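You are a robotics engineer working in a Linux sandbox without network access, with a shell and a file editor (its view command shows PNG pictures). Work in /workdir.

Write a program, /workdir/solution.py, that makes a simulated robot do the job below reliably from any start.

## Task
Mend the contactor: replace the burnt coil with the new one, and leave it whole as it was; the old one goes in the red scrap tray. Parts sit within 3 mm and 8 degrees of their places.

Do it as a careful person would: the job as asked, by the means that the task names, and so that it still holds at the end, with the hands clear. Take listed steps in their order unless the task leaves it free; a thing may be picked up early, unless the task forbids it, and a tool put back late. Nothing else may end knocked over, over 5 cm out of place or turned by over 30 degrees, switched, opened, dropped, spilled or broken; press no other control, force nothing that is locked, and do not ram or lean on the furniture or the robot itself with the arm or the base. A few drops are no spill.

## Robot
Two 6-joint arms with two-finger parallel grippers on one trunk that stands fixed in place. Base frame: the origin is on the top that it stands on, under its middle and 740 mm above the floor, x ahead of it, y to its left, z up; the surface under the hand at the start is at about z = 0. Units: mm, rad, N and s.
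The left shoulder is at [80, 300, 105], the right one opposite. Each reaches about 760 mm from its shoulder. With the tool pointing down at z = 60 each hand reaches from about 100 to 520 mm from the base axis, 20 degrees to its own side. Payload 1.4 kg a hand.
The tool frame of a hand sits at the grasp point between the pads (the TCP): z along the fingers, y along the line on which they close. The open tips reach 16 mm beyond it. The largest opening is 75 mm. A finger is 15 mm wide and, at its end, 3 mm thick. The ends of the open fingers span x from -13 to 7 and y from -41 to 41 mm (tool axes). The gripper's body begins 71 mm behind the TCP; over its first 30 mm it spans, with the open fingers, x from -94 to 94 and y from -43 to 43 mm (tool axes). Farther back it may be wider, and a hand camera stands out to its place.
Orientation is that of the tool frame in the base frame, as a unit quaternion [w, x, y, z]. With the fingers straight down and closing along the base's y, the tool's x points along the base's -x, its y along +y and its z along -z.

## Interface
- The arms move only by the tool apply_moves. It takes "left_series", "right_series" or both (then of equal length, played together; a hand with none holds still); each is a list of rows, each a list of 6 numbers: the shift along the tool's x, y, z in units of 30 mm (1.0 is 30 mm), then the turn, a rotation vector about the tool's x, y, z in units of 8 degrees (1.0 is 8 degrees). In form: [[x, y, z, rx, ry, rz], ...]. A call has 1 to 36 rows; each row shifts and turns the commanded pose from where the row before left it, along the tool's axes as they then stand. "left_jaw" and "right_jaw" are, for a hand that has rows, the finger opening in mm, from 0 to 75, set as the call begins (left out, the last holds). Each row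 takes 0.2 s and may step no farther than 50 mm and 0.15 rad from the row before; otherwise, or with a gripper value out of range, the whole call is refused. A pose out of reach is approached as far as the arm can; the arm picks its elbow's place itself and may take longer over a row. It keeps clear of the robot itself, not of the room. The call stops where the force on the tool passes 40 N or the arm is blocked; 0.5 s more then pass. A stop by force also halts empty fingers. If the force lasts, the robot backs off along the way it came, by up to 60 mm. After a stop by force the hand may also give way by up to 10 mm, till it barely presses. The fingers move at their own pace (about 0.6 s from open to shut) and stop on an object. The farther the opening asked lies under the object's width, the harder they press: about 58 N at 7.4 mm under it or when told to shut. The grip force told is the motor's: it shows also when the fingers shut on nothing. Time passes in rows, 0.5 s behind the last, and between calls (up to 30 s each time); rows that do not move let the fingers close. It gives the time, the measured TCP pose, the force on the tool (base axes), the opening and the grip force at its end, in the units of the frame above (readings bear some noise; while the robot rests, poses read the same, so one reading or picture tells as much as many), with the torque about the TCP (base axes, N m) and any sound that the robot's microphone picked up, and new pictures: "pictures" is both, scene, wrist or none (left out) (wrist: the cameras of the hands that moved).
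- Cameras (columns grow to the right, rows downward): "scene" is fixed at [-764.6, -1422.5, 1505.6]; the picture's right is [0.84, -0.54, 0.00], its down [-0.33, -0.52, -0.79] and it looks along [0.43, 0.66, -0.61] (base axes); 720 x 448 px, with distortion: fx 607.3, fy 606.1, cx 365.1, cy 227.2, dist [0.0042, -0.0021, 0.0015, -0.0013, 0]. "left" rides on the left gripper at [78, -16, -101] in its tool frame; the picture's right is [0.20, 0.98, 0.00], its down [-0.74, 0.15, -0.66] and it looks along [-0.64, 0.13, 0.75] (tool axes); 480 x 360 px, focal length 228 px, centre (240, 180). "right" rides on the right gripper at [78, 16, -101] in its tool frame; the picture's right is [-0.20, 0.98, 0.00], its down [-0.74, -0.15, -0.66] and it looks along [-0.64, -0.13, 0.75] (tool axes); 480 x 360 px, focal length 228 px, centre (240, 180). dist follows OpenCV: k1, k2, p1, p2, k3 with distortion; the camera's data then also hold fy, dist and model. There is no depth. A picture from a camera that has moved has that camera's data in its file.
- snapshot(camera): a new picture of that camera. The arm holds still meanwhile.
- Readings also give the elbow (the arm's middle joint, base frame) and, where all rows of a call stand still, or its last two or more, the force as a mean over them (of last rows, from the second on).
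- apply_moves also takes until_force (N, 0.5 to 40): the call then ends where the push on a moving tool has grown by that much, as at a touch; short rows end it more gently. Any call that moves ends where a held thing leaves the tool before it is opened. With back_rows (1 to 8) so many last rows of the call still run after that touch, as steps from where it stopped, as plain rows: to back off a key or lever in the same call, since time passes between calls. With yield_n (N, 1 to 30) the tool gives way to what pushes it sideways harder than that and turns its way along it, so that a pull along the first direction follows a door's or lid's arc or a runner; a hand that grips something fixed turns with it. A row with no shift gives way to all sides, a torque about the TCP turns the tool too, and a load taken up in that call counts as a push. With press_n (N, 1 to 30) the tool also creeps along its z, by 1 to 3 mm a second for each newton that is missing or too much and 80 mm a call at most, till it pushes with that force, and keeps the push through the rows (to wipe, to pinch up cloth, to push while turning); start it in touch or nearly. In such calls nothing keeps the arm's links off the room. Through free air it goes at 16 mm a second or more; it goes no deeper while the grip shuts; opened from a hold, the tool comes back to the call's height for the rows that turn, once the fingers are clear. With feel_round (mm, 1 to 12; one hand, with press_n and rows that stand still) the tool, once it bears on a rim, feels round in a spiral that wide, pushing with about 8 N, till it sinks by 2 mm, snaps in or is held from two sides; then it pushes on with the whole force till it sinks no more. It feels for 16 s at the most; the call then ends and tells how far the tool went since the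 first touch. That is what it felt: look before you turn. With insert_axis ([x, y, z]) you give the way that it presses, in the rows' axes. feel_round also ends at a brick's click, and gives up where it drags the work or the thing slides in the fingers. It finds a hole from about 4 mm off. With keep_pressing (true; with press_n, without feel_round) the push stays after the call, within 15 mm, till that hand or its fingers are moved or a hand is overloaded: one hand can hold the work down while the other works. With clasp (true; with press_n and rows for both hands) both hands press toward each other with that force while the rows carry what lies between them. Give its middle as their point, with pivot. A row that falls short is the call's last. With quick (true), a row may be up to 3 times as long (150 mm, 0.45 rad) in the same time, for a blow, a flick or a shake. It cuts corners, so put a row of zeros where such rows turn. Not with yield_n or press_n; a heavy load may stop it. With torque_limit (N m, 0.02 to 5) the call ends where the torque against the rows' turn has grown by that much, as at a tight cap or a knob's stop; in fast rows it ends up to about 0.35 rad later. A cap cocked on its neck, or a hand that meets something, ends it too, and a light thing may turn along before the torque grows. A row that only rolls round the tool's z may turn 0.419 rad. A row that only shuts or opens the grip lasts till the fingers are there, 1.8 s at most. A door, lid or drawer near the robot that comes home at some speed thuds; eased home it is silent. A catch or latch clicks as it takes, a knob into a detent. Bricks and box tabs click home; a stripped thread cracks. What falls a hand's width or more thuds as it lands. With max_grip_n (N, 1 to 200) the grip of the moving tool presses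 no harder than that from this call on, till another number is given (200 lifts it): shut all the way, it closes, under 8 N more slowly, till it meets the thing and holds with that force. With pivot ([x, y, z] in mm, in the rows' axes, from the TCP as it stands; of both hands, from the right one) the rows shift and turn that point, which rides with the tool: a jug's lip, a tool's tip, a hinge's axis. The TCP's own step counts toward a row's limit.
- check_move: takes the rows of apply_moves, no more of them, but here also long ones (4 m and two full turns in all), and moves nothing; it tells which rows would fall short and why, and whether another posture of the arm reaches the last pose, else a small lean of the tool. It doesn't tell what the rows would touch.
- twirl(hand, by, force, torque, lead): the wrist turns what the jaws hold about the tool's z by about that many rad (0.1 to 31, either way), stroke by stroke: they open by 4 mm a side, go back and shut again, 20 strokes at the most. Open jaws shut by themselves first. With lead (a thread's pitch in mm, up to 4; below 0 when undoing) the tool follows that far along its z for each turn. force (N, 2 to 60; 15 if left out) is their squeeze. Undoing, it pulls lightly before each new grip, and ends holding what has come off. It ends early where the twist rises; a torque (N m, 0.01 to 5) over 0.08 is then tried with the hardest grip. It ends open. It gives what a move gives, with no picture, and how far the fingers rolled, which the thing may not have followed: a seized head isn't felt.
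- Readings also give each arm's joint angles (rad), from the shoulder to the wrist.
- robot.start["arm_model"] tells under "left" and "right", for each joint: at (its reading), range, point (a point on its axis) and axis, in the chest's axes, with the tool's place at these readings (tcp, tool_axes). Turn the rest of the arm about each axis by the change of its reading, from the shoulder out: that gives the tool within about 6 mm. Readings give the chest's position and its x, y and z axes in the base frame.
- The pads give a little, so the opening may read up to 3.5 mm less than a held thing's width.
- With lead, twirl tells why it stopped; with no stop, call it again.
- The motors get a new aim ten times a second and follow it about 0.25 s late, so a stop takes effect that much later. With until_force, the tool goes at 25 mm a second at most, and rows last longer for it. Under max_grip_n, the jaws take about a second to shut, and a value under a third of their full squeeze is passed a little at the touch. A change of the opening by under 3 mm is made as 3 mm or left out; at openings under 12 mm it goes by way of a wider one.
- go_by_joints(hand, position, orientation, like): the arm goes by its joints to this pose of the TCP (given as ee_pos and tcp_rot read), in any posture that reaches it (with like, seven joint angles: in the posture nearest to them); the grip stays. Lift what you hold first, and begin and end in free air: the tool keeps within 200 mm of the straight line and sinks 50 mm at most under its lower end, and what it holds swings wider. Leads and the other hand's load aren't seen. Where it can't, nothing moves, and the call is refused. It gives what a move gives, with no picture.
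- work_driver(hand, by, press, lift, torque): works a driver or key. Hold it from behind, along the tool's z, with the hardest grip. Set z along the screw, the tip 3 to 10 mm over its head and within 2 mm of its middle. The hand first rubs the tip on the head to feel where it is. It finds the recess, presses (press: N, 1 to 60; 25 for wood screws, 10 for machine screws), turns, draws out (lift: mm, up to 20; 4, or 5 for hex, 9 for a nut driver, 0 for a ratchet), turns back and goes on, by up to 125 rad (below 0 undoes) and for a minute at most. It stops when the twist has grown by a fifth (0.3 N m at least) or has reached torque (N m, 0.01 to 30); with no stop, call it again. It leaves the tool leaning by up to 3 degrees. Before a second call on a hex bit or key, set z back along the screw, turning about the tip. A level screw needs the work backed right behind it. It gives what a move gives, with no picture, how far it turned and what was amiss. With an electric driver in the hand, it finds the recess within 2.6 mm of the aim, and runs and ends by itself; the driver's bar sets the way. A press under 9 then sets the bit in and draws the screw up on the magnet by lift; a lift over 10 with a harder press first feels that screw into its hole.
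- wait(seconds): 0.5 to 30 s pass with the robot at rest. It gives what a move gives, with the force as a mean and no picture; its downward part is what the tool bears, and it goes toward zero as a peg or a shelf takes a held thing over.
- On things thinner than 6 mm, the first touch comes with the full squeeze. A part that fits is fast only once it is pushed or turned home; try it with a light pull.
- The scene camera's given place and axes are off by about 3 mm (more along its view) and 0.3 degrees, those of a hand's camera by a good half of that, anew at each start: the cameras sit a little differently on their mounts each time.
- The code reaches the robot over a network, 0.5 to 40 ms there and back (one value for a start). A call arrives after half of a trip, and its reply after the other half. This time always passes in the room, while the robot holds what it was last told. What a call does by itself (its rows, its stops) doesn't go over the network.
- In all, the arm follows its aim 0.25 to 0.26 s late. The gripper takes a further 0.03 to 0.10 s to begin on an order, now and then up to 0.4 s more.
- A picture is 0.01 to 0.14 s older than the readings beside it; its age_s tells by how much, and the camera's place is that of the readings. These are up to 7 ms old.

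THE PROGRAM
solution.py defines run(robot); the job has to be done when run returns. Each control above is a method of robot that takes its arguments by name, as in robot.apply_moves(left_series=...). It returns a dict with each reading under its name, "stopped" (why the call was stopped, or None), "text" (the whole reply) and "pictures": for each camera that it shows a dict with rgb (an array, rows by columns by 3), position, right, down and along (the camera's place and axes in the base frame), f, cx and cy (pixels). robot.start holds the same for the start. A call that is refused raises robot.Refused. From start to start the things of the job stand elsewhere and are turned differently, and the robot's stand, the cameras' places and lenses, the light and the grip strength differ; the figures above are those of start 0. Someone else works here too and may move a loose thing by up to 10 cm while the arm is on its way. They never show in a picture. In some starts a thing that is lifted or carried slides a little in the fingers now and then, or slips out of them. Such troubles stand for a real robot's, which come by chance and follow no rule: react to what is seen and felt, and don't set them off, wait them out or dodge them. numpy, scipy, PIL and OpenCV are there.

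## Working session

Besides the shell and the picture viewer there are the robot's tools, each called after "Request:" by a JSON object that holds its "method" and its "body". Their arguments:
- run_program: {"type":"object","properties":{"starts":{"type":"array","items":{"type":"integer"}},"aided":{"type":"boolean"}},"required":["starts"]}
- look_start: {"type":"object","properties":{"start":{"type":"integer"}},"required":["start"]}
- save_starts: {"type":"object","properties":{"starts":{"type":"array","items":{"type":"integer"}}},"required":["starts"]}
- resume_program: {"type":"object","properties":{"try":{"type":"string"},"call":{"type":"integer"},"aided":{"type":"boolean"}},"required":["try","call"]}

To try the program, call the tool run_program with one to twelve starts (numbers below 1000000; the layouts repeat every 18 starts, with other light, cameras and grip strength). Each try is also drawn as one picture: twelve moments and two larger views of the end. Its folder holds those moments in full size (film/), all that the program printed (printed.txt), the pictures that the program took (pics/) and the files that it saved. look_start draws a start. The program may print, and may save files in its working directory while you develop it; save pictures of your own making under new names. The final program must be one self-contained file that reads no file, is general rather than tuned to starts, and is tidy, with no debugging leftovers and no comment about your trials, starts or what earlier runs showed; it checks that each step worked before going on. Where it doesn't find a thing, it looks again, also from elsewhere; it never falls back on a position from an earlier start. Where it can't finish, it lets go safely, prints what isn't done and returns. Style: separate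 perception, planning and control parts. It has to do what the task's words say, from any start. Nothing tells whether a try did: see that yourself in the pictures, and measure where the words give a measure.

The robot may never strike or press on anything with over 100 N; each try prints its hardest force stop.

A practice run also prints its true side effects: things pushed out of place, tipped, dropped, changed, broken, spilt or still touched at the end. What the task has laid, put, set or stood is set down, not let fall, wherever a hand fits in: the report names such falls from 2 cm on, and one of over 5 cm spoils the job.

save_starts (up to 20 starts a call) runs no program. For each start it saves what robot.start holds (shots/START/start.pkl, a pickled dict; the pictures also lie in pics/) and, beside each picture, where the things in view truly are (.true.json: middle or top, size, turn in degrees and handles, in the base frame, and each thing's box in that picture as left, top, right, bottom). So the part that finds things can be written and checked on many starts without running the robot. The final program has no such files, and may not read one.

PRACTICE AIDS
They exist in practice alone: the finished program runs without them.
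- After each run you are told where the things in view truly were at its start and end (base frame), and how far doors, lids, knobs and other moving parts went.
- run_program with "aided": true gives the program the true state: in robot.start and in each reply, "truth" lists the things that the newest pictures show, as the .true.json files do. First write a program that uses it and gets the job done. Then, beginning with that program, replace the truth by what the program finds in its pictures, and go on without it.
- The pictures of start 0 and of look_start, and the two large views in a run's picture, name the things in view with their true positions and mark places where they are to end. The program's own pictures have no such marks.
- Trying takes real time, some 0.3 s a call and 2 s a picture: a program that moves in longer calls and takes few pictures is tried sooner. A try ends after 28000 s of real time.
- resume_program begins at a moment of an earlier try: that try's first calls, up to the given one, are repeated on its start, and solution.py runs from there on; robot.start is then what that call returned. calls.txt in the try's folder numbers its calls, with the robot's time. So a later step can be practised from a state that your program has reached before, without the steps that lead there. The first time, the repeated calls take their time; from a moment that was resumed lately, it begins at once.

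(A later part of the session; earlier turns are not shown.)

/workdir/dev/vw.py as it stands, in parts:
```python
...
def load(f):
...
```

```bash
cd /workdir && cat dev/lg dev/ar; cat dev/shim.py dev/hooks.py; cat runs/024_start2/printed.txt | cut -c1-200 | head -60
```

```text
#!/bin/sh
# lg run from to : log lines between two call numbers
d=$(ls -d /workdir/runs/$1* | head -1)
awk -v a=$2 -v b=$3 '/^\[/{n=substr($0,2,index($0," t")-2)+0} n>=a&&n<=b' $d/log.txt | grep -v -E "snapshot|^ *(File|~|\^|try:|self\.|return)|> (go|nudge|travel|park|look_at)" | sed -E 's/ +/ /g; s/ t ?[0-9.]+\]/]/; s/ C=.*//; s/anchored=/a=/; s/ \{.until_force.: ([0-9]+)\}/ uf\1/' | cut -c1-${4:-200}
#!/bin/sh
# ar run [k] [before] [after] [width]: the log round the k-th trouble
d=$(ls -d /workdir/runs/$1* | head -1)
n=$(grep TROUBLE $d/log.txt | sed -n ${2:-1}p | sed -E 's/^\[ *([0-9]+).*/\1/')
/workdir/dev/lg $1 $((n-${3:-3})) $((n+${4:-14})) ${5:-190} | grep -v -E "> (rise|feel_down|bear_down|feasible|carry|release|grasp|take|bring|back_off|approach)| view |50 None"
"""development wrapper: logs calls, estimates against the truth, and overlays"""
import sys,time,pickle,traceback,os,functools
sys.path.insert(0,'/workdir/dev')
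import numpy as np, cv2
import core as c, show
np.set_printoptions(precision=2,suppress=True,linewidth=200)
NAMES={'cover':'contactor cover','armature':'steel armature','scrap tray':'red scrap tray','leaflet':'contactor leaflet'}
class S: C=None; log=None; n=0; t=0; truth={}; pic=0; job=None; depth=0; draw=True
def log(*a):
    print(f'[{S.n:3d} t{S.t:6.1f}]','  '*S.depth,*a,file=S.log,flush=True)
def save_state():
    j=S.job
    if j is None: return
    os.makedirs('st',exist_ok=True)
    pickle.dump((j.world,{k:{a:b for a,b in vars(h).items() if a!='robot'} for k,h in j.hands.items()}),open(f'st/{S.n}.pkl','wb'))
def load_job(robot,run,n):
    S.log=open('log.txt','w'); install(); S.n=n; robot=Robot(robot)
    world,hands=pickle.load(open(f'/workdir/runs/{run}/st/{n}.pkl','rb'))
    j=c.Job.__new__(c.Job); j.robot,j.world,j.hands=robot,world,{}
    for k,d in hands.items():
        h=c.Hand.__new__(c.Hand); h.gripped_at=d['load_pose']; vars(h).update(d); h.robot=robot; j.hands[k]=h
    j.eyes=c.Eyes(robot,world,j.hands); j.planner=c.Planner(world,j.hands); S.job=j
    j.handled,j.stuck,j.unchecked=None,False,False
    for k,val in vars(c.World()).items():
        if not hasattr(world,k): setattr(world,k,val)
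    return j
class Robot:
    def __init__(s,r):
        s.r=r; s.start=r.start; s.Refused=r.Refused; s.note(r.start)
    def note(s,rep):
        if 'time' in rep: S.t=rep['time']
        for t in rep.get('truth') or []:
            if 'centre' in t: S.truth[t['name']]=(S.n,t)
            if 'centre' in t and S.C is None and t['name']=='contactor cover' and abs(t['centre'][2]-70)<1: S.C=c.upright(*t['centre'][:2],0,np.radians(t['yaw']+90))
    def __getattr__(s,name):
        f=getattr(s.r,name)
        def g(**k):
            save_state(); S.n+=1
            try: rep=f(**k)
            except s.r.Refused as e:
                log('REFUSED',name,e); raise
            s.note(rep)
            if name=='apply_moves':
                h='left' if 'left_series' in k else 'right'; rows=np.array(k[h+'_series'])
                opts={a:b for a,b in k.items() if 'series' not in a}
                log(f'move {h} {len(rows)}r d={rows[:,:3].sum(0)*30} {opts or ""} -> {np.array(rep[h+"_ee_pos"])} F{np.array(rep[h+"_force"])} w{rep[h+"_grip_width"]} g{rep[h+"_finger_force"]}',
                    ('HEARD '+str(rep['heard'])) if rep.get('heard') else '', ('STOP '+str(rep['stopped'])) if rep['stopped'] else '', 'REACH' if 'out of reach' in rep['text'] else '')
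            elif name=='check_move':
                if 'short' in rep['text']: log('check',rep['text'][:300])
            elif name=='snapshot':
                cam=k['camera']; S.pic=S.n
                log('snapshot',cam)
            else: log(name,k,rep.get('text','')[:200])
            return rep
        return g
def err(name,T):
    t=S.truth.get(NAMES.get(name,name))
    if not t or t[0]<S.pic: return ''
    t=t[1]; true=np.array(t['centre']); yaw=t['yaw']
    if S.C is not None and S.job is not None and S.job.world.contactor_found:
        T=c.inv(S.job.world.calibration.contactor)@T; true=c.apply(c.inv(S.C),true); yaw-=np.degrees(c.heading(S.C))
    ctr=c.apply(T,c.SHAPES[name].centre)
    dy=(np.degrees(c.heading(T))-yaw-90+45)%90-45
    return f'ERR {(ctr-true).round(1)} yaw {dy:.1f}'
def desc(T):
    return f'{T[:3,3]} yaw {np.degrees(c.heading(T)):.1f} tilt {np.degrees(np.arccos(min(1,abs(T[2,2])))):.1f}'
def overlay(tag,view,items):
    if not S.draw: return
    os.makedirs('ov',exist_ok=True)
    cv2.imwrite(f'ov/{S.n:03d}_{tag.replace(" ","_")}.jpg',show.draw(view,items,2),[cv2.IMWRITE_JPEG_QUALITY,88])
def hook(cls,name,after=None,before=False):
    f=getattr(cls,name)
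    @functools.wraps(f)
    def g(self,*a,**k):
        if before:
            log('>',name,*[x for x in a if isinstance(x,(str,int,float))],*[x.side for x in a if isinstance(x,c.Hand)]); S.depth+=1
        try: r=f(self,*a,**k)
        except c.Trouble as e:
            if before and not getattr(e,'logged',0): log('TROUBLE',repr(e)); e.logged=1
            raise
        finally:
            if before: S.depth-=1
        if after: after(self,r,*a,**k)
        return r
    setattr(cls,name,g)
def install():
    exec(open('/workdir/dev/hooks.py').read(),globals())
def run(robot):
    S.log=open('log.txt','w'); install(); t0=time.process_time()
    try: c.run(Robot(robot))
    except Exception:
        tb=traceback.format_exc(); log(tb); print(tb.strip().split('\n')[-1])
    print(f'calls {S.n} time {S.t:.0f} cpu {time.process_time()-t0:.0f}')
for _n in [n for n,v in vars(c.Job).items() if callable(v) and not n.startswith('_') and n not in('steps_left','offset','advance','work')]:
    hook(c.Job,_n,before=True)
for _n in ('go','feel_down','bear_down','grasp','release','rise'):
    if hasattr(c.Hand,_n): hook(c.Hand,_n,before=True)
_track=c.track
def track(view,shape,guess,doubt,others=(),*a,**k):
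    m=_track(view,shape,guess,doubt,others,*a,**k); S.last=(view,shape,guess,m,others); return m
c.track=track
_upd=c.Calibration.update
def upd(self,J,tw,match):
    noise=c.inv(match.information+c.inv(c.scatter(1,300)))*1.3/match.quality**3+c.scatter(.0008,.12)
    mah=tw@np.linalg.solve(J@self.covariance@J.T+noise,tw)
    r=_upd(self,J,tw,match); S.upd=(tw,f'{r} mah {mah:.0f}/{300*match.quality**3+match.support/20:.0f} q0={match.quality:.2f}'); return r
c.Calibration.update=upd
def a_view(self,view,name,picture=None):
    w=self.world
    if w.contactor_found:
        b=w.contactor(); m=c.fit(view,b.shape,b.pose,c.scatter(.001,.1),w.bodies('contactor'),(1.5,))
        tw,ok=getattr(S,'upd',None) or (np.zeros(6),None); S.upd=None
        log(f'view {name} anchored={view.anchored} q={m.quality:.2f} n={m.support:.0f} innov {np.degrees(tw[:3])} {tw[3:]} {ok} C={desc(b.pose)}')
        overlay('view_'+name,view,[(b.shape,b.pose,w.bodies('contactor'))])
hook(c.Eyes,'view',a_view)
_locate=c.Search.locate
def locate(self,seeds,hints=(),known=None):
    t0=time.process_time(); s=_locate(self,seeds,hints,known); shape=self.shape
    name=([n for n,v in c.SHAPES.items() if v is shape]+['contactor'])[0]
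    r=np.ptp(seeds[:,0,3])/2; kind='fallen' if self.terrain else 'standing'
    log(f'locate {name} {kind} r{r:.0f} merit {s.merit:.1f} score {s.score:.2f} q {s.match.quality:.2f} n {s.match.support:.0f} {desc(s.match.pose)} up {s.match.pose[2,:3]}',err(name,s.match.pose) if name in c.SHAPES else '',f'{time.process_time()-t0:.1f}s')
    if s.merit>0: overlay(f'loc_{name}_{r:.0f}',self.views[-1],[(shape,s.match.pose,self.bodies)])
    return s
c.Search.locate=locate
_held=c.Eyes.measure_held
def measure_held(self,hand,view):
    before=hand.held_pose; g0=hand.gripped_at; r=_held(self,hand,view); shape=c.SHAPES[hand.load]
    _,_,_,m,others=S.last; T=hand.held_pose; slid='SLID' if hand.gripped_at is not g0 else ''; tw=c.twist_between(before,T,c.apply(before,shape.centre))
    rel=c.inv(self.world.calibration.contactor)@T
    log(f'held {hand.load} {r}{slid} q {m.quality:.2f} n {m.support:.0f} change {np.degrees(tw[:3])} {tw[3:]} rel {rel[:3,3]} {np.degrees(c.rotvec(rel[:3,:3]))}',err(hand.load,T))
    keep=view.blockers; view.blockers=[b for b in keep if b.shape is not shape]
    overlay('held_'+hand.load,view,[(shape,T,others)]); view.blockers=keep
    return r
c.Eyes.measure_held=measure_held
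def a_seated(self,r,name,view,*a,**k):
    view,shape,guess,m,others=S.last; rel=c.inv(guess)@m.pose
    log(f'sits {name} {r} q {m.quality:.2f} n {m.support:.0f} rel {rel[:3,3]} {np.degrees(c.rotvec(rel[:3,:3]))}',err(name,m.pose))
    overlay('seated_'+name,view,[(shape,m.pose,others)])
hook(c.Eyes,'sits',a_seated)
def a_refine(self,r,name,view):
    view,shape,guess,m,others=S.last; rel=c.inv(guess)@m.pose
    log(f'refine {name} q {m.quality:.2f} n {m.support:.0f} rel {rel[:3,3]} {np.degrees(c.rotvec(rel[:3,:3]))}',err(name,m.pose))
    overlay('refine_'+name,view,[(shape,m.pose,others)])
hook(c.Eyes,'refine',a_refine)
def a_bare(self,r,view,name,frame):
    shape=c.SHAPES[name]
    points=c.apply(frame,c.lattice(shape.low-15,shape.high+15,7))*(1,1,0)
    pixels=view.project(points[view.sees(points,self.world.bodies())])[0]
    column,row=pixels.round().astype(int).T
    log(f'bare {r} {(view.odds[c.BENCH,row,column]<-1.8).sum()}/{len(pixels)} of {len(points)}')
hook(c.Eyes,'bare',a_bare)
def _plans(label):
    def wrap(f):
        def g(self,*a):
            t0=time.process_time(); plans=f(self,*a)
            log(f'{label} {[x for x in a if isinstance(x,str)]} {len(plans)} plans {time.process_time()-t0:.1f}s')
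            for p in plans[:2]:
                log(f'  plan cost {p.cost:.1f} {p.hand.side} w{p.grip.width:.0f} grip-tilt {np.degrees(np.pi-c.slant(p.grip.pose)):.0f} {p.place} target {desc(p.target)}')
            return plans
        return g
    return wrap
c.Planner.transfers=_plans('transfers')(c.Planner.transfers)
c.Planner.unloadings=_plans('unloadings')(c.Planner.unloadings)
def a_feas(self,r,*a):
    if not r: log('NOT feasible')
hook(c.Job,'feasible',a_feas)
S.moves=[]
_send=c.Hand._send
def send(self,commands,**o):
    r0,c0=self.reading.copy(),self.command.copy()
    try: return _send(self,commands,**o)
    finally:
        S.moves.append(dict(n=S.n,side=self.side,r0=r0,c0=c0,cmds=np.array(commands),c1=self.command.copy(),r1=self.reading.copy(),opt=o,load=self.load,fr=getattr(self,'friction',np.zeros((2,6))).copy()))
        pickle.dump(S.moves,open('moves.pkl','wb'))
c.Hand._send=send
def a_init(self,r,*a): S.job=self
hook(c.Job,'__init__',a_init)
for _n in ('nudge',): hook(c.Hand,_n,before=True)
_View=c.View.__init__
def vinit(self,picture,camera,blockers,*a):
    _View(self,picture,camera,blockers,*a); self.picture=picture
c.View.__init__=vinit
def keep_view(self,view,name,picture=None):
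    os.makedirs('vw',exist_ok=True)
    pic={k:v for k,v in view.picture.items() if k!='rgb'}; pic['png']=cv2.imencode('.png',np.asarray(view.picture['rgb']))[1]
    pickle.dump(dict(pic=pic,camera=view.camera,blockers=[(np.array(b.shape.planes),b.shape.materials,b.pose,b.slack,[n for n,v in c.SHAPES.items() if v is b.shape]) for b in view.blockers],doubt=view.doubt,anchored=view.anchored,world=self.world,
        truth={k:t for k,(n,t) in S.truth.items() if n>=S.pic},gripped={k:h.gripped_at for k,h in self.hands.items()},C=S.C,hands={k:(h.pose,h.opening,h.load,h.load_pose) for k,h in self.hands.items()}),open(f'vw/{S.n:03d}_{name}.pkl','wb'))
hook(c.Eyes,'view',keep_view)

# ---- drops let in on purpose, for practice (dev/drops.json: {"start key": [[part, nth carrying call, share], ...]})
import json
_inner=c.Hand._send
S.drops=None; S.count={}
def dropping(self,commands,**o):
    if S.drops is None:
        S.drops=[]
        if os.path.exists('/workdir/dev/drops.json'):
            cfg=json.load(open('/workdir/dev/drops.json'))
            rng=np.random.default_rng([cfg['seed'],int(abs(self.robot.start['pictures']['scene']['position'][0])*1000)])
            for _ in range(cfg['count']):
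                S.drops.append([str(rng.choice(list(c.PARTS),p=cfg['p'])),int(rng.integers(1,3)),rng.random()])
            log('DROPS',S.drops)
    job=S.job
    if self.load and getattr(S,'carrying',0) and len(commands)>4 and not o:
        S.count[self.load]=S.count.get(self.load,0)+1
        for d in S.drops:
            if d[0]==self.load and d[1]<=S.count[self.load]:
                S.drops.remove(d); k=max(1,int(len(commands)*d[2]))
                _inner(self,commands[:k])
                log('INJECT drop',self.load,desc(self.held_pose))
                name,self.load=self.load,None
                _inner(self,[self.command]*3,**{f'{self.side}_jaw':float(min(75,self.load_width+12))})
                w=self.load_width; self.load=name
                return _inner(self,[self.command]*3,**{f'{self.side}_jaw':float(max(0,w-10))})
    return _inner(self,commands,**o)
c.Hand._send=dropping
_carry=c.Job.carry
def carry(self,*a):
    S.carrying=1
    try: return _carry(self,*a)
    finally: S.carrying=0
c.Job.carry=carry
Trouble: the right arm does not reach there.
Trouble: the fingers met something on their way round the contact carrier.
Trouble: the fingers met something on their way round the contact carrier.
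Trouble: the fingers met something on their way round the contact carrier.
Trouble: the fingers met something on their way round the contact carrier.
Trouble: the fingers met something on their way round the contact carrier.
Trouble: the fingers met something on their way round the cover.
Done: the new coil is in, the contactor is whole, the burnt coil is in the scrap tray.
calls 862 time 1366 cpu 239
```

```bash
cd /workdir && dev/lg 024_start2 525 720 170 | grep -v -E "> (rise|feel_down|bear_down|feasible|carry|release|grasp|take|bring|back_off|approach|line_up)| view |50 None|plan cost" | head -190
```

```text
[525] move left 5r d=[-0.86 0.97 -0.52] -> [354.8 98.4 150. ] F[-1.4 0. -0.8] w54.3 g0.1 
[526] move left 5r d=[ 0.56 0.51 -0.12] -> [354.3 98.9 150.2] F[-1.7 1.2 -1.3] w54.3 g0.1 
[527] sits contact carrier True q 0.65 n 327 rel [ 2.82 -0.02 -0.21] [-0.45 -2.62 0.35] ERR [ 0.9 0.1 -1. ] yaw -0.6
[527] > choose cover contactor
[527] transfers ['cover', 'contactor'] 7 plans 0.1s
[529] move left 4r d=[0. 0. 0.] {'left_jaw': 75.0} -> [355. 98.4 152.5] F[ 0.2 0.4 -0.9] w75.0 g0.0 
[530] move left 11r d=[ 5.15 167.18 5.85] -> [351.5 263.7 136.4] F[ 1.3 -0.5 1.3] w75.0 g0.0 
[531] locate cover standing r25 merit 0.8 score -0.47 q 0.22 n 388 [380.96 319.85 -1.16] yaw 76.6 tilt 0.3 up [-0.01 -0. 1. ] ERR [-55. -35.2 -1.1] yaw -4.1 0.4s
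[531] locate cover standing r159 merit 4.3 score 1.18 q 0.58 n 284 [433.46 358.88 1.75] yaw 171.3 tilt 0.3 up [-0. -0. 1.] ERR [-1.5 1.8 1.8] yaw 0.6 0.4s
[531] > choose cover contactor
[531] transfers ['cover', 'contactor'] 7 plans 0.1s
[533] move left 9r d=[-84.47 75.85 18.68] -> [438.2 333.2 151.6] F[-2.6 -0.7 -0.1] w75.0 g0.1 
[534] locate cover standing r25 merit 4.5 score 0.56 q 0.74 n 253 [432.94 358.99 0.86] yaw -8.8 tilt 0.2 up [0. 0. 1.] ERR [-2. 2. 0.9] yaw 0.5 0.5s
[534] locate cover standing r159 merit 4.5 score 0.56 q 0.74 n 253 [432.94 358.99 0.86] yaw -8.8 tilt 0.2 up [0. 0. 1.] ERR [-2. 2. 0.9] yaw 0.5 0.5s
[536] move left 6r d=[ 5.37 -3.04 1.21] -> [434.8 331.7 149.6] F[-2.3 0.3 -1.1] w75.0 g0.1 
[537] move left 6r d=[-5.15 2.28 1.66] -> [438.4 331.6 148.5] F[-1.2 0.6 -1.1] w75.0 g0.1 
[538] move left 6r d=[ 5.41 2.97 -0.4 ] -> [437.5 333.8 146.2] F[-1.9 -0.3 -0.8] w75.0 g0.1 
[539] move left 6r d=[-4.91 -1.27 2.38] -> [440.5 333.1 147.2] F[-2.7 0.3 -1.6] w75.0 g0.0 
[540] move left 26r d=[31.61 13.91 77.94] uf6 -> [443.3 330.1 110.5] F[ 0.2 -0.8 1.4] w75.0 g0.1 STOP stopped in row 18 (left hand): the force on the tool changed by as m
[541] move left 18r d=[20.7 16.07 63.34] uf9 -> [443.6 328.6 107.9] F[-0.4 -0.8 -1. ] w75.0 g0.0 STOP stopped in row 5 (left hand): the force on the tool changed by as mu
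[541] TROUBLE Trouble('the fingers met something on their way round the cover')
[541] > recover
[542] move left 5r d=[-4.76 -3.74 -3.06] -> [444.5 327.6 109.7] F[ 0.9 0.1 -0.6] w75.0 g0.0 
[543] move left 7r d=[-20.55 -6.54 -49.21] -> [441.3 325. 164.5] F[-1.4 -0.9 -1.3] w75.0 g0.0 
[544] move left 4r d=[1.71 4.8 0.15] -> [440.6 326.8 164.3] F[-1.7 -1.2 -1.5] w75.0 g0.1 
[545] move left 4r d=[ 0.97 0.4 -0.21] -> [440.5 327.9 164.2] F[-0.3 0.9 -0.3] w75.0 g0.0 
[546] move left 4r d=[ 0.06 0.22 -0.02] -> [439.4 328.5 165.1] F[-1.8 -0.7 -0.8] w75.0 g0.1 
[547] move right 4r d=[0. 0. 0.] -> [ 193. -408. 184.9] F[-0.5 -1.2 -0.3] w64.2 g0.1 
[547] > hunt cover
[547] > look_round 0
[549] move left 17r d=[17.11 -0.46 -1.15] -> [414.7 328.5 160.8] F[-3.1 0.3 -2.1] w75.0 g0.2 
[552] move left 23r d=[-4.79 89.58 -2.31] -> [414.4 391.9 153.8] F[2.8 0. 0.6] w75.0 g0.0 
[554] locate cover fallen r259 merit 6.4 score 4.24 q 0.68 n 774 [431.05 358.9 0.64] yaw 170.7 tilt 0.9 up [ 0.01 -0.01 1. ] ERR [-3.6 2.5 0.7] yaw -0.0 4.0s
[554] > choose contact carrier bench
[554] transfers ['contact carrier', 'bench'] 6 plans 0.4s
[556] move left 4r d=[-0. -0. 0.] {'left_jaw': 54.0} -> [414.5 391.9 153.8] F[1.4 0.1 0.8] w54.1 g0.1 
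[557] move left 14r d=[ -57.61 -273.81 26.64] -> [349.1 105.1 131.9] F[ 0.9 -0.9 0.9] w54.1 g0.0 
[558] sits contact carrier True q 0.58 n 291 rel [ 2.51 0.22 -0.1 ] [-0.28 -2.51 0.4 ] ERR [ 0.7 0.3 -0.9] yaw -0.6
[559] > choose cover contactor
[559] transfers ['cover', 'contactor'] 7 plans 0.1s
[561] move left 4r d=[0. 0. 0.] {'left_jaw': 75.0} -> [349.2 105.2 131.8] F[ 0.9 -0.6 0.5] w75.0 g0.1 
[562] move left 15r d=[-61.73 243.72 48.55] -> [439.2 340.8 136.4] F[ 2. -0.2 0.1] w75.0 g0.2 
[563] locate cover fallen r61 merit 6.5 score 3.64 q 0.69 n 946 [434.61 355.5 -0.99] yaw 170.5 tilt 0.2 up [-0. 0. 1.] ERR [ 0. -0.2 -0.9] yaw -0.2 2.4s
[565] move left 4r d=[-2.56 2.94 -1.75] -> [440.6 343.8 136.6] F[ 2.8 -0.6 0.6] w75.0 g0.0 
[566] move left 21r d=[26.19 5.18 78.41] uf6 -> [455.4 346.5 63.5] F[0.6 0.8 0.6] w75.0 g0.0 
[567] refine cover q 0.60 n 540 rel [-0.56 0.15 -0.41] [-0.07 -0.28 -0.11] ERR [-0.7 0.1 -1.3] yaw -0.3
[568] move left 6r d=[-3.57 0.59 -9.44] -> [453.9 347. 64.9] F[ 2.6 -0.4 1.1] w75.0 g0.1 
[569] move left 5r d=[ 0.07 -0.31 -0.77] -> [453.4 346.3 65.7] F[ 0.1 -0.1 -0.3] w75.0 g0.0 
[570] move left 5r d=[ 2.28 -2.23 -1.29] -> [449.6 346. 65.4] F[-0.7 -0.4 -0.4] w75.0 g0.0 
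[571] move left 5r d=[-1.04 2.09 0.27] -> [451.7 346.4 66.9] F[ 0.6 0.2 -0.4] w75.0 g0.0 
[572] move left 4r d=[-0. 0. 0.] {'left_jaw': 48.0} -> [452. 345.6 67. ] F[ 1. -0.1 -0.2] w58.0 g52.6 
[573] move left 7r d=[-16.44 -2.32 -34.37] -> [441.6 344.2 92.7] F[-2.3 -1.5 -4. ] w58.0 g52.4 
[573] > fit_in left
[573] > peek 101 left
[575] move left 18r d=[ 33.02 -167.4 -116.33] -> [349.3 182.1 180. ] F[ 1.5 -0.3 -1.4] w58.0 g52.9 
[576] held cover True q 0.61 n 517 change [-0.26 -0.03 0.99] [-0.03 -0.66 0.41] rel [-12.74 89.7 113.68] [4.21 0.3 1.53] ERR [-0.5 -0.5 0.6] yaw -0.5
[577] move left 12r d=[ 5.08 -76.46 14.78] -> [353.7 107.7 161.9] F[-0.2 0.2 -2.1] w58.0 g53.2 
[578] held cover True q 0.60 n 518 change [-0.41 0.2 -0.68] [-0.29 -0.42 -0.02] rel [-8.84 19.59 96.58] [6.75 1.48 0.09] ERR [-0.7 -0.6 0.3] yaw -0.8
[579] move left 7r d=[ -3.48 2.49 -14.5 ] -> [349.9 106.7 165.4] F[ 0.4 -0.4 -2.9] w58.0 g52.7 
[580] move left 7r d=[-0.7 1.13 3.37] -> [351.8 106.8 167.7] F[-1.4 -0.9 -3.3] w58.0 g52.2 
[581] move left 7r d=[-0.86 0.56 -4.15] -> [351.7 107.2 167.2] F[-1. -0.6 -2.7] w58.0 g52.6 
[582] move left 7r d=[0.22 0.02 3.1 ] -> [352.5 107.2 168.5] F[-1.5 1.3 -3.5] w58.0 g52.5 
[583] held cover True q 0.58 n 516 change [-0.04 -0.27 -0.18] [ 0.17 0.05 -0.13] rel [ -9.3 16.27 102.49] [ 5.23 0.77 -0.08] ERR [0.3 0.3 0.4] yaw -1.0
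[584] move left 6r d=[-0.81 1.7 2.91] -> [353.8 108.5 167.9] F[-1.8 1.1 -3.3] w58.0 g52.7 
[585] move left 7r d=[-2.84 2.51 -9.23] -> [352.3 109.7 170.7] F[-0.2 0.1 -3.6] w58.0 g52.2 
[586] move left 7r d=[ 0.71 -0.53 7.23] -> [354.5 110.1 170.5] F[-0.7 0.4 -3.5] w58.0 g52.2 
[587] move left 6r d=[-2.06 0.69 -4.99] -> [354.2 110.8 169.7] F[-0.4 0.1 -3.4] w58.0 g52.8 
[588] held cover True q 0.59 n 515 change [-0.17 -0. -0.27] [-0.09 -0.13 -0.01] rel [ -8.26 18.98 102.93] [4.94 1.29 0.35] ERR [ 0.7 -0.8 -0.2] yaw -0.6
[589] move left 7r d=[0.97 0.27 2.52] -> [355. 110.3 172.2] F[-1.3 1.1 -3.1] w58.0 g52.6 
[590] move left 6r d=[-4.22 -1.52 -1.87] -> [357. 109.6 173. ] F[-1.2 0.6 -3.4] w58.0 g52.5 
[591] move left 6r d=[3.73 1.3 0.77] -> [355.7 109.4 171.8] F[-1.5 0.9 -3.5] w58.0 g52.6 
[592] move left 6r d=[ 0.02 0.68 -1.84] -> [353.9 109.9 171.7] F[-0.1 0.3 -3.2] w58.0 g52.7 
[593] held cover True q 0.58 n 515 change [ 0.31 -0.12 0.51] [0.14 0.29 0. ] rel [ -7.78 18.08 104.59] [4.77 1.25 1.07] ERR [ 1.2 -0.6 -0.5] yaw -0.9
[594] move left 7r d=[-3.73 -2.23 -4.54] -> [354.5 108. 173.4] F[-0.2 0. -2.8] w58.0 g52.5 
[595] move left 6r d=[4.88 1.1 6.03] -> [353.6 108.5 172.6] F[-1.4 1.2 -4.2] w58.0 g52.5 
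[596] move left 6r d=[-0.96 -0.05 -0.21] -> [355.9 107.7 174.3] F[ 0.3 -0.6 -2.3] w58.0 g52.5 
[597] move left 6r d=[-4.39 -1.5 -7.47] -> [354.9 107.8 175.2] F[ 0.1 -0.8 -2.1] w58.0 g52.6 
[598] held cover True q 0.57 n 516 change [ 0.32 -0.1 0.51] [ 0.14 0.31 -0.03] rel [ -6.78 15.72 107.5 ] [4.01 0.87 1.13] ERR [ 0.9 -0.3 -0.6] yaw 0.2
[599] move left 6r d=[ 0.99 -1.12 5.58] -> [356.6 105.3 176. ] F[-2.2 0.8 -2.8] w58.0 g52.4 
[600] move left 6r d=[ 1.77 1.81 -7.68] -> [354. 105.8 175.6] F[-0.9 1.4 -3.8] w58.0 g52.0 
[601] move left 6r d=[-3.43 -2.07 6.07] -> [355.9 105.4 177.9] F[-2.3 0.6 -3.7] w58.0 g52.6 
[602] move left 5r d=[ 2.08 1.98 -1.3 ] -> [355.6 105.2 177.9] F[-2.5 0.7 -4.2] w58.0 g52.3 
[603] held cover True q 0.58 n 515 change [ 0.01 -0.01 0.01] [ 0.01 0.03 -0.02] rel [ -5.81 11.26 109.83] [2.92 1. 0.35] ERR [ 1. 0. -1.2] yaw 0.4
[604] move left 5r d=[ 0.24 0.55 -1.71] -> [355.1 106. 176.5] F[-1.5 1.9 -2.4] w58.0 g52.2 
[605] move left 5r d=[-2.46 -1.41 -0.46] -> [355.6 105.4 177.9] F[-1.2 0.4 -3.2] w58.0 g52.3 
[606] move left 5r d=[ 1.17 1.2 -1.11] -> [355.9 105.2 178.5] F[ 1.4 -0.3 -2.6] w58.0 g52.7 
[607] move left 5r d=[-2.27 -1.68 1.32] -> [356.6 104.3 180. ] F[-0.3 0.6 -2.5] w58.0 g53.0 
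[608] held cover True q 0.58 n 516 change [ 0.01 -0.02 -0.03] [-0.01 0. 0.01] rel [ -4.79 10.49 112.32] [2.47 0.82 0.42] ERR [ 0.9 0.6 -0.7] yaw 0.4
[609] move left 5r d=[-0.48 -0.22 -1.02] -> [357.6 104.4 180.4] F[ 0.3 1.3 -3.3] w58.0 g52.6 
[610] move left 5r d=[ 1.55 1.02 -2.38] -> [356.5 104.5 179.9] F[-0.3 1.7 -3.3] w58.0 g52.2 
[611] move left 5r d=[-1.97 -1.51 1.49] -> [356.8 104. 179.9] F[-1.6 1. -2.9] w58.0 g52.8 
[612] move left 5r d=[ 1.29 1.45 -2.31] -> [357.3 103.5 181.9] F[-0.9 0.2 -3.6] w58.0 g52.6 
[612] > sink 47 left
[613] move left 15r d=[15.99 1.56 49.49] uf6 -> [362.5 101.4 155.3] F[ 0. -0.2 -2.7] w58.0 g52.2 STOP stopped in row 11 (left hand): the force on the tool changed by as m
[614] move left 9r d=[ 3.21 -4.87 -0.91] uf9 -> [359.2 96.2 153.3] F[ 1.7 -2. -0.3] w58.0 g52.4 
[615] held cover True q 0.58 n 517 change [-0.27 0.05 -0.72] [ 0.03 -0.21 -0.03] rel [-2.38 2.34 85.21] [ 1.94 1.12 -0.89] ERR [ 0.5 -0.2 -0.8] yaw -0.9
[616] move left 5r d=[-4.6 4.95 -2.52] -> [360.9 99.1 156.2] F[ 1.7 -2.1 -0.1] w58.0 g52.4 
[617] move left 5r d=[ 0.91 -1.83 0.49] -> [360.7 99. 156.5] F[ 1.1 -1.4 -1. ] w58.0 g52.4 
[618] move left 5r d=[-1.69 0.48 0.35] -> [361.6 99.3 156.5] F[ 1.2 -0.9 -1.5] w58.0 g52.0 
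[619] move left 5r d=[-0.06 -1.91 -0.09] -> [361.8 98.7 156.8] F[ 1.6 -1.8 0.1] w58.0 g52.6 
[620] held cover True q 0.58 n 514 change [ 0.26 -0.02 0.67] [-0.06 0.23 0.02] rel [ 1.48 4.68 89.08] [2.17 0.56 1. ] ERR [0.9 0. 0.1] yaw 0.0
[621] move left 5r d=[-0.86 0.96 0.25] -> [363.7 98. 155.5] F[ 1.8 -1.9 -0.9] w58.0 g52.0 
[622] move left 5r d=[ 0.86 -1.67 0.56] -> [360.5 101. 151.3] F[ 0.7 -1.6 -0.5] w58.0 g51.9 
[623] move left 5r d=[ 2.16 -2.98 0.17] -> [359.4 99.7 151.3] F[ 1.6 -2. -1.9] w58.0 g52.6 
[624] move left 5r d=[-3.25 3.21 0.71] -> [361.5 101.1 150.6] F[ 1.8 -2.4 -1.5] w58.0 g52.5 
[625] held cover True q 0.61 n 517 change [-0.1 0.03 -0.24] [-0.11 -0.14 0.04] rel [-1.09 6.94 82.94] [2.36 1.41 0.1 ] ERR [ 1. 0.1 -0.1] yaw 0.1
[626] move left 4r d=[ 3.05 -3.86 0.18] -> [360.9 99. 152. ] F[ 1.3 -2.3 -0.7] w58.0 g52.5 
[627] move left 5r d=[-2.19 4.49 1.36] -> [360.8 101.5 150.9] F[ 1.1 -0.6 -1.2] w58.0 g52.2 
[628] move left 5r d=[ 2.66 -3.98 -0.74] -> [359. 99.8 150. ] F[ 1.4 -0.8 -1. ] w58.0 g53.3 
[629] move left 5r d=[-2.76 3.76 0.64] -> [360.8 101.1 150.3] F[ 0.2 -2. -1.6] w58.0 g52.5 
[630] held cover True q 0.62 n 517 change [ 0.12 -0.05 0.17] [ 0.08 0.13 -0.02] rel [-1.74 7.17 82.69] [2.6 1.52 0.25] ERR [ 0.4 0.2 -0.3] yaw 0.3
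[631] move left 4r d=[ 0.97 -1.63 -0.38] -> [361.2 100.5 151.3] F[ 1.6 -2.1 -1.1] w58.0 g51.7 
[632] move left 4r d=[-0.04 -0.04 -0.02] -> [361.1 100.2 150.7] F[ 1.5 -1.2 -0.4] w58.0 g52.5 
[633] move left 4r d=[-0.62 -0.47 0.08] -> [361.2 100.2 150.7] F[ 1.4 -1.5 -1.6] w58.0 g52.6 
[634] move left 4r d=[-0.03 -0.05 -0.01] -> [361.4 100.4 149.3] F[ 1.9 -1. -0.7] w58.0 g52.3 
[635] held cover True q 0.61 n 517 change [ 0.02 -0.01 0.01] [-0.01 0.02 0. ] rel [-0.59 6.32 81.67] [2.45 1.3 0.35] ERR [ 0.4 0.4 -0.3] yaw 0.4
[636] move left 4r d=[0.11 0.17 0.83] -> [361.5 100.4 149.5] F[ 1.7 -0.5 -0.4] w58.0 g52.1 
[637] move left 4r d=[-0.03 -0.04 -0.02] -> [361.5 100.3 148. ] F[ 0.3 -1.2 -0.7] w58.0 g52.5 
[638] move left 4r d=[ 0.18 -0.01 0.71] -> [361.7 100. 148.8] F[ 1.2 -1.9 -0.7] w58.0 g52.4 
[639] move left 4r d=[-0.02 -0.03 -0.02] -> [361.3 100.1 147.9] F[ 1.1 -1.7 -1.1] w58.0 g52.4 
[640] held cover True q 0.63 n 515 change [0.01 0.01 0.03] [-0. 0.04 -0.03] rel [-0.45 6.54 80.4 ] [2.46 1.22 0.39] ERR [ 0.5 -0.3 -0.6] yaw 0.4
[641] move left 4r d=[-0.18 -0.1 -0.16] -> [361.4 100.3 148.5] F[ 0.2 -0.5 -2. ] w58.0 g52.3 
[642] move left 4r d=[-0.02 -0.03 -0.02] -> [362. 100.1 148.6] F[ 0.9 -0.9 -1.3] w58.0 g52.1 
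[643] move left 4r d=[-0.6 -0.45 0.09] -> [362. 99.9 148.3] F[ 2.3 -1.1 -0.5] w58.0 g52.1 
[644] move left 4r d=[-0.02 -0.03 -0.01] -> [361.7 100.1 147.5] F[ 1.3 -2.6 -1.1] w58.0 g52.4 
[645] held cover True q 0.63 n 514 change [-0. 0.02 -0.02] [-0.02 -0. -0.02] rel [-0.52 6.26 79.68] [2.43 1.21 0.33] ERR [ 0.4 0.4 -0.3] yaw 0.4
[646] move left 4r d=[0.48 1.46 1. ] -> [362.2 101.1 147.1] F[ 1.2 -1.2 -1.5] w58.0 g52.4 
[647] move left 4r d=[ 1.01 -1.47 -0.27] -> [361.4 100.3 146.8] F[ 1.8 -0.8 -0.6] w58.0 g52.3 
[648] move left 4r d=[-1.04 1.44 0.24] -> [361.8 100.9 146.7] F[ 1. -1. -1.3] w58.0 g52.7 
[649] move left 4r d=[ 1.01 -1.47 -0.28] -> [361.5 100.2 147.2] F[ 0.8 -0.3 -1.6] w58.0 g52.3 
[649] > sink 19 left
[650] move left 11r d=[ 8.15 2.47 29.88] uf6 -> [366.4 101.9 129.4] F[ 0.3 -1.3 2.1] w58.0 g52.4 STOP stopped in row 10 (left hand): the force on the tool changed by as m
[651] move left 9r d=[ 3.74 -3.16 5.07] uf9 -> [365.1 101.8 129. ] F[-0.8 0.8 4.2] w58.0 g52.6 
[652] held cover True q 0.63 n 518 change [-0.02 0.04 -0.05] [-0.04 -0.02 0.01] rel [ 4.07 7.8 61.61] [1.55 0.23 0.04] ERR [ 0.2 -0.4 -0.4] yaw 0.0
[653] move left 6r d=[-1.04 -1.1 -3.02] -> [365.1 101.1 129.4] F[ 0.1 -0.9 4.5] w58.0 g51.8 
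[654] move left 6r d=[-0.19 -0.06 -0.68] -> [365.1 101. 129.5] F[ 0.1 -0.9 2.9] w58.0 g52.8 
[655] move left 5r d=[0.79 0.33 0.56] -> [364.7 101.1 129.3] F[-0.1 -1.1 3.1] w58.0 g52.0 
[656] move left 5r d=[-0.19 -0.11 -0.72] -> [364.6 100.8 129.3] F[ 0. -1.4 3.8] w58.0 g52.8 
[657] held cover True q 0.63 n 518 change [0.04 0.04 0. ] [-0.02 0.03 0.04] rel [ 4.05 7.17 61.56] [1.4 0.08 0.06] ERR [ 0.1 0.1 -0.4] yaw 0.1
[658] move left 5r d=[ 0.92 -1.09 -0.05] -> [364.7 99.7 129. ] F[ 0.4 -0.2 2.7] w58.0 g52.1 
[659] move left 5r d=[ 0.39 0.31 -0.81] -> [364.8 99.9 129.1] F[ 0.4 -0.1 3.4] w58.0 g52.3 
[660] move left 5r d=[-0.01 -0.11 -0.04] -> [364.3 99.8 129. ] F[ 0.3 -0.4 2.9] w58.0 g52.4 
[661] move left 5r d=[ 0.02 -0.05 -0.09] -> [363.5 99.7 129.2] F[ 1.6 -0.7 3.7] w58.0 g52.5 
[662] held cover True q 0.63 n 516 change [ 0.01 0.02 -0. ] [-0.03 0.02 0.02] rel [ 3.8 6.37 61.5 ] [ 1.12 -0.13 -0.05] ERR [ 0.7 -0.5 -0.5] yaw -0.1
[663] move left 5r d=[-0.58 -0.4 -0.53] -> [365.1 99.9 129.3] F[ 2.1 -1.9 1.9] w58.0 g51.7 
[664] move left 5r d=[ 0.51 -2.06 -0.21] -> [363.9 98.5 129.2] F[ 1.5 -0.6 2.8] w57.7 g52.2 
[665] move left 5r d=[ 0.71 -1.12 -0.22] -> [362.3 97.2 125.2] F[ 1.2 -1.6 -1. ] w57.7 g52.1 
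[666] move left 5r d=[ 0.52 -0.33 0.6 ] -> [362. 97.1 122. ] F[-0.1 -0.8 -2.8] w57.7 g52.2 
[667] held cover True q 0.63 n 517 change [ 0.01 0.04 -0.01] [-0. 0.01 -0.03] rel [ 1.19 3.17 54.28] [ 1.12 0.33 -0.84] ERR [0.4 0.3 0.3] yaw 0.2
[668] move left 5r d=[-0.43 0.74 -0.59] -> [361.7 97. 122.7] F[ 1.7 -0.6 -1.6] w57.7 g51.8 
[669] move left 4r d=[-2.22 1.85 0.49] -> [363.2 97.6 122.6] F[ 1.1 -1.3 -0.9] w57.7 g52.2 
[670] move left 4r d=[ 1.03 -2.75 -0.31] -> [362.2 96.3 122.5] F[ 0.9 -1.6 -0.7] w57.7 g52.6 
[671] move left 4r d=[-1.64 2.28 0.39] -> [363.2 97.7 122.5] F[-0.1 0.3 -2. ] w57.7 g52.6 
[672] held cover True q 0.63 n 517 change [ 0.01 -0.15 -0.01] [0.02 0.01 0.13] rel [ 1.82 2.64 54.74] [ 1.01 0.08 -0.84] ERR [-0.1 -0.1 -0.2] yaw 0.2
[673] move left 4r d=[ 1.24 -1.07 0.08] -> [362.4 97.6 122.6] F[ 0.2 -1.1 -0.8] w57.7 g52.4 
[674] move left 4r d=[-1.04 1.45 0.24] -> [363.5 97.7 122.3] F[ 0.5 -0.9 -0.6] w57.7 g52.5 
[675] move left 4r d=[ 0.92 -2.57 -0.28] -> [362.9 96.2 122.4] F[-0.5 -0.1 -1.2] w57.7 g52.0 
[676] move left 4r d=[-3.46 4.89 0.82] -> [364. 99.1 122.4] F[ 0. -0.7 -1.4] w57.7 g51.9 
[677] held cover True q 0.63 n 518 change [-0. -0.01 -0.01] [-0.01 0.01 0.01] rel [ 2.57 3.59 54.66] [ 0.96 0.1 -0.63] ERR [ 0.6 -0.2 -0.3] yaw -0.6
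[678] move left 4r d=[ 2.54 -4.75 -0.74] -> [363.3 96.7 122.5] F[ 0.5 -1. -1. ] w57.7 g52.5 
[679] move left 4r d=[-2.91 2.85 0.65] -> [365.3 98. 122.5] F[ 0.6 -0.4 -1.4] w57.7 g52.3 
[680] move left 4r d=[ 1.68 -3.65 -0.47] -> [364.2 96.6 122.1] F[ 1.8 -1.4 -0.6] w57.7 g52.6 
[681] move left 4r d=[-1.43 3.77 1.14] -> [365.4 98.5 122. ] F[ 0.5 -0.7 -1.8] w57.7 g52.4 
[682] held cover True q 0.64 n 515 change [ 0. 0.12 -0.01] [-0.04 -0. -0.12] rel [ 4.67 3.02 54.12] [ 0.92 -0.21 -0.84] ERR [0.5 0.3 0.2] yaw 0.2
[683] move left 4r d=[ 2.26 -3.45 -0.76] -> [364.4 96.5 122.3] F[ 2.2 -0.6 -1.3] w57.7 g52.3 
[684] move left 4r d=[-1.33 1.66 0.31] -> [365.1 97.4 122.4] F[ 1.8 -0.7 -1.5] w57.7 g52.4 
[685] move left 4r d=[ 1.34 -1.88 -0.34] -> [363.7 96.6 121.8] F[ 0.1 0.2 -2.4] w57.7 g51.7 
[686] move left 4r d=[-2.01 1.44 0.41] -> [364.7 97.5 122. ] F[ 1.2 -0.7 -1.4] w57.7 g52.9 
[686] > sink 0 left
[687] move left 9r d=[ 9.02 -0.27 20.55] uf6 -> [365.5 97.5 104.2] F[-1.2 -0.2 -1.3] w57.7 g52.7 
[688] move left 4r d=[1.53 0.5 3.66] -> [365.5 97.4 102. ] F[-0.5 -0.1 -1.1] w57.7 g52.2 
[689] move left 4r d=[1.53 0.5 3.66] -> [365.4 97.6 97.9] F[-1.4 -0.7 0.7] w57.7 g52.4 
[690] move left 4r d=[1.53 0.5 3.66] -> [364.4 97.6 96.3] F[-1. -1.1 0.3] w57.7 g52.0 
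[691] move left 4r d=[1.53 0.5 3.66] -> [363.5 96.3 94.4] F[-0.9 -0.1 5.7] w57.7 g51.7 
[692] held cover True q 0.64 n 518 change [ 0.1 0.41 -0.06] [-0.15 0. 0.18] rel [ 0.86 -0.08 27.6 ] [-0.11 0.99 -0.91] ERR [ 0.6 -0. 0.6] yaw 0.1
[692] > snap left
[693] move left 4r d=[1.53 0.5 3.66] -> [363.5 96.4 94.2] F[-1.7 -0.8 7.8] w57.7 g52.0 
[694] move left 4r d=[1.53 0.5 3.66] -> [363.4 96.6 93.9] F[-1.8 -0.3 9.2] w57.7 g52.0 
[695] move left 4r d=[1.53 0.5 3.66] -> [363.2 96.8 93.4] F[-4. 0. 11.1] w57.7 g51.8 
[696] move left 4r d=[1.53 0.5 3.66] -> [363.3 96.9 93.2] F[-5.5 -0.3 12.8] w57.7 g51.6 
[697] move left 4r d=[1.53 0.5 3.66] -> [363.3 97. 93. ] F[-5.2 -0.9 13.1] w57.7 g52.1 
[698] move left 4r d=[1.53 0.5 3.66] -> [363.3 97.2 93. ] F[-6.6 -1.7 17.1] w57.7 g52.4 
[699] move left 4r d=[1.53 0.5 3.66] -> [363.4 97.3 92.8] F[-7.4 -0.2 18.2] w57.7 g52.4 
[700] move left 4r d=[1.53 0.5 3.66] -> [363.4 97.3 92.6] F[-8.8 0.6 21. ] w57.7 g51.7 
[701] move left 4r d=[1.53 0.5 3.66] -> [363.4 97.6 92.1] F[-9.5 0.1 21.8] w57.7 g52.2 
[702] move left 4r d=[1.53 0.5 3.66] -> [363.7 97.5 91.6] F[-10.9 0.6 23.5] w57.7 g52.1 
[703] move left 4r d=[1.53 0.5 3.66] -> [363.8 97.7 88.8] F[-10.8 0.6 23.5] w57.7 g51.5 
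[704] move left 4r d=[1.53 0.5 3.66] -> [363.6 97.9 88.2] F[-12.3 1.3 26.8] w57.7 g52.1 
[705] move left 4r d=[1.53 0.5 3.66] -> [363.8 97.9 87.9] F[-14.4 0.6 29.1] w57.7 g51.7 
[706] move left 4r d=[1.53 0.5 3.66] -> [363.9 97.9 87.7] F[-14.9 1.7 30.7] w57.7 g51.7 
```

```bash
cd /workdir && grep -h "STOP" runs/024_start2/log.txt | sed -E 's/.*STOP //' | sed -E 's/[0-9]+/N/g' | sort | uniq -c; cat > dev/t.py <<'EOF'
import pickle,numpy as np,sys
np.set_printoptions(precision=1,suppress=True,linewidth=200)
M=pickle.load(open(f'/workdir/runs/{sys.argv[1]}/moves.pkl','rb'))
for m in M:
    if m['side']==sys.argv[2]:
        stop=not np.allclose(m['c1'],m['cmds'][-1])
        big=np.abs(m['r1']-m['r0']).max()>.15
        if stop or big: print(m['n'],np.degrees(m['c1']-m['r1']),m['opt'],'STOP' if stop else '',m['load'] or '')
EOF
python dev/t.py 024_start2 left
```

```text
     23 stopped in row N (left hand): the force on the tool changed by as much as was asked; the commanded pose now lies on the row's line, as far along as the tool got 
      2 stopped in row N (left hand): the force on the tool passed its limit at N N (the readings are from after the stop); the commanded pose is now the measured one 
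1 [ 0.  -0.5  0.4  0.1 -0.5 -0.4] {}  
8 [ 0.1  0.4 -0.4 -0.1  0.1  0.3] {}  
12 [ 0.1  0.1  1.1 -0.7  0.2 -0.2] {'until_force': 6}  
30 [-0.1 -1.4  0.4 -0.9 -0.2 -0.3] {}  cover
37 [ 0.2 -0.6 -0.8  0.7  0.2  0.3] {}  
41 [ 0.2  0.5  0.  -0.2  0.2  0.3] {}  
44 [ 0.3  0.7  0.4 -0.1 -0.3  0.3] {'until_force': 6}  
50 [ 0.1  0.5  0.3 -0.2 -0.1 -0.2] {}  contact carrier
58 [ 0.4 -0.9 -0.5  0.6  0.3  0.5] {}  
62 [ 0.5  0.3  0.3 -0.4  0.5  0.3] {}  
65 [ 0.3  0.3  0.7 -0.4 -0.  -0.2] {'until_force': 6}  
72 [ 0.3  0.3  0.2 -0.4 -0.3 -0.3] {}  armature
82 [-0.1 -0.2  0.2  0.7 -0.2 -0.3] {}  
134 [-0.2 -0.8  0.7 -0.1 -0.2  0.1] {}  
138 [ 0.1 -0.   0.6 -0.2  0.2  0.2] {'until_force': 6}  
142 [-0.2  0.8 -1.5  0.5 -0.   0.3] {}  new coil
154 [ 0.1 -0.9 -0.6  0.5  0.   0.3] {}  
158 [ 0.4 -0.5  0.1 -0.1  0.3 -0.6] {}  
167 [-0.1 -1.  -0.2  0.   0.5  0.4] {}  armature
182 [ 0.1 -0.5 -1.2  0.9  0.1  0. ] {}  
186 [-0.4 -0.3  0.9 -0.5  0.3 -0.4] {}  
193 [-0.1  0.9  0.6 -0.6  2.2 -0.1] {'until_force': 6} STOP 
194 [-0.   1.   0.5 -0.1  2.2  0.1] {'until_force': 9} STOP 
196 [-0.1  0.7  0.6 -0.5  1.2 -0.5] {}  
199 [ 0.   0.7  0.5 -0.6  1.2 -0.2] {}  
202 [-0.1 -0.3  1.3 -0.9  2.1  0.7] {}  
207 [-0.1  1.1  2.5 -1.5  0.5 -0.1] {}  
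212 [-0.6  0.9  2.8 -2.4  1.2 -0.6] {}  
219 [-0.7  1.6  2.4 -3.   2.  -0.4] {'until_force': 6} STOP 
220 [-0.6  0.5  1.2 -1.6  1.1 -0.5] {'until_force': 9} STOP 
222 [-0.7  0.4  1.1 -0.8  0.7 -0.6] {}  
225 [-0.7 -0.8  2.6 -1.7  1.  -0.3] {}  
228 [-0.9  0.4  1.5 -1.3  0.3 -0.8] {}  
233 [-0.1  0.   3.9 -2.5  0.6  0.2] {}  
238 [-1.3  0.   3.6 -2.7  0.9 -1.1] {}  
245 [-1.1  1.5  3.  -2.4  2.  -1. ] {'until_force': 6} STOP 
246 [-1.2  1.7  2.8 -1.6  1.7 -0.9] {'until_force': 9} STOP 
248 [-1.2  0.9  3.1 -2.   1.1 -0.6] {}  
251 [-1.2  1.   3.2 -2.1  1.9  0. ] {}  
254 [-0.7  0.9  3.6 -2.2  1.3 -0.7] {}  
259 [-0.7  1.2  5.2 -3.4 -0.3  0.4] {}  
264 [-1.4  2.1  4.7 -3.9  1.3 -1.1] {}  
271 [-1.6  2.1  4.4 -3.3  2.5 -1. ] {'until_force': 6} STOP 
272 [-1.7  1.9  4.6 -3.9  1.5 -1.3] {'until_force': 9} STOP 
274 [-2.   0.   6.1 -4.2  0.8 -1.6] {}  
277 [-2.2 -0.1  7.3 -4.8  1.4 -0.8] {}  
280 [-1.8 -0.2  6.7 -4.9  0.6 -1.5] {}  
285 [-0.6 -0.5  9.2 -6.3 -0.   0.5] {}  
290 [-2.3  1.   6.4 -5.7  0.4 -1.9] {}  
295 [-2.   1.1  2.4 -2.4  1.  -1.2] {'until_force': 6} STOP 
296 [-2.  -0.3 -0.7  3.   1.2 -0.8] {'until_force': 9} STOP 
298 [-1.7  1.3 -2.   2.9  1.  -0.8] {}  
304 [-1.6  1.4 -1.7  2.7  1.2 -0.5] {}  
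307 [-1.   0.4 -0.7  2.4  1.9  0.4] {}  
312 [-1.6  1.3 -1.1  1.7 -0.9  0.3] {}  
317 [-2.  -0.3 -0.   2.2  1.  -0.7] {}  
320 [-1.7  0.2 -1.2  4.6  1.5 -0.5] {'until_force': 6} STOP 
321 [-1.7  0.6 -0.9  6.3  1.4 -0.7] {'until_force': 9} STOP 
332 [-1.8  2.7 -3.6  5.1 -3.4  1.2] {}  contact carrier
404 [-2.3  2.3 -3.   6.6 -4.7  0.5] {'until_force': 6} STOP contact carrier
405 [-2.3  2.  -2.7  7.1 -5.7  0.4] {'until_force': 9} STOP contact carrier
445 [-2.7  2.1 -3.8  8.4 -6.1  0.4] {'until_force': 6} STOP contact carrier
446 [-2.7  2.5 -4.4  9.2 -6.   0.8] {'until_force': 9} STOP contact carrier
486 [-2.8  2.6 -4.8  9.6 -6.4  1. ] {'until_force': 6} STOP contact carrier
487 [-2.8  2.4 -4.6  9.6 -6.4  1.1] {'until_force': 9} STOP contact carrier
516 [-3.1  2.5 -4.8  9.5 -6.3  1.1] {'until_force': 6} STOP contact carrier
523 [-3.9  4.7 -8.5 10.4 -6.5  0.5] {}  
530 [-2.9  5.1 -6.2 10.1 -2.1 -0.4] {}  
533 [-2.3  6.9 -6.3  9.   0.  -0.5] {}  
540 [-2.2  4.4 -7.5 12.7 -0.4 -0.3] {'until_force': 6} STOP 
541 [-2.4  4.  -4.5  9.2 -2.9 -0.1] {'until_force': 9} STOP 
543 [-3.2  5.9 -7.3 10.  -3.7 -0.6] {}  
549 [-3.   6.8 -7.2  9.5 -2.4 -0.8] {}  
552 [-2.6  5.7 -5.8  9.2 -1.7 -1.5] {}  
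557 [-3.8  1.5 -7.9  9.8 -8.3  0.2] {}  
562 [-3.   4.2 -4.4  8.6 -3.4 -0.6] {}  
566 [-2.4  2.7 -1.2  8.  -3.2 -0.1] {'until_force': 6}  
575 [-4.9  3.7 -9.8  9.9 -7.2 -0.6] {}  cover
577 [-4.5  3.2 -9.6  9.5 -8.1 -0.3] {}  cover
650 [-4.4  1.3 -2.1  3.1 -8.2  0.2] {'until_force': 6} STOP cover
741 [0. 0. 0. 0. 0. 0.] {} STOP cover
747 [-0.1 -1.6 -1.9  0.6 -0.3  0.4] {}  cover
804 [0. 0. 0. 0. 0. 0.] {} STOP cover
860 [ 0.1 -1.4 -1.2  1.   0.  -0.3] {}  
862 [-1.4 -0.9 -0.3  1.1 -1.3 -1.3] {}  
```

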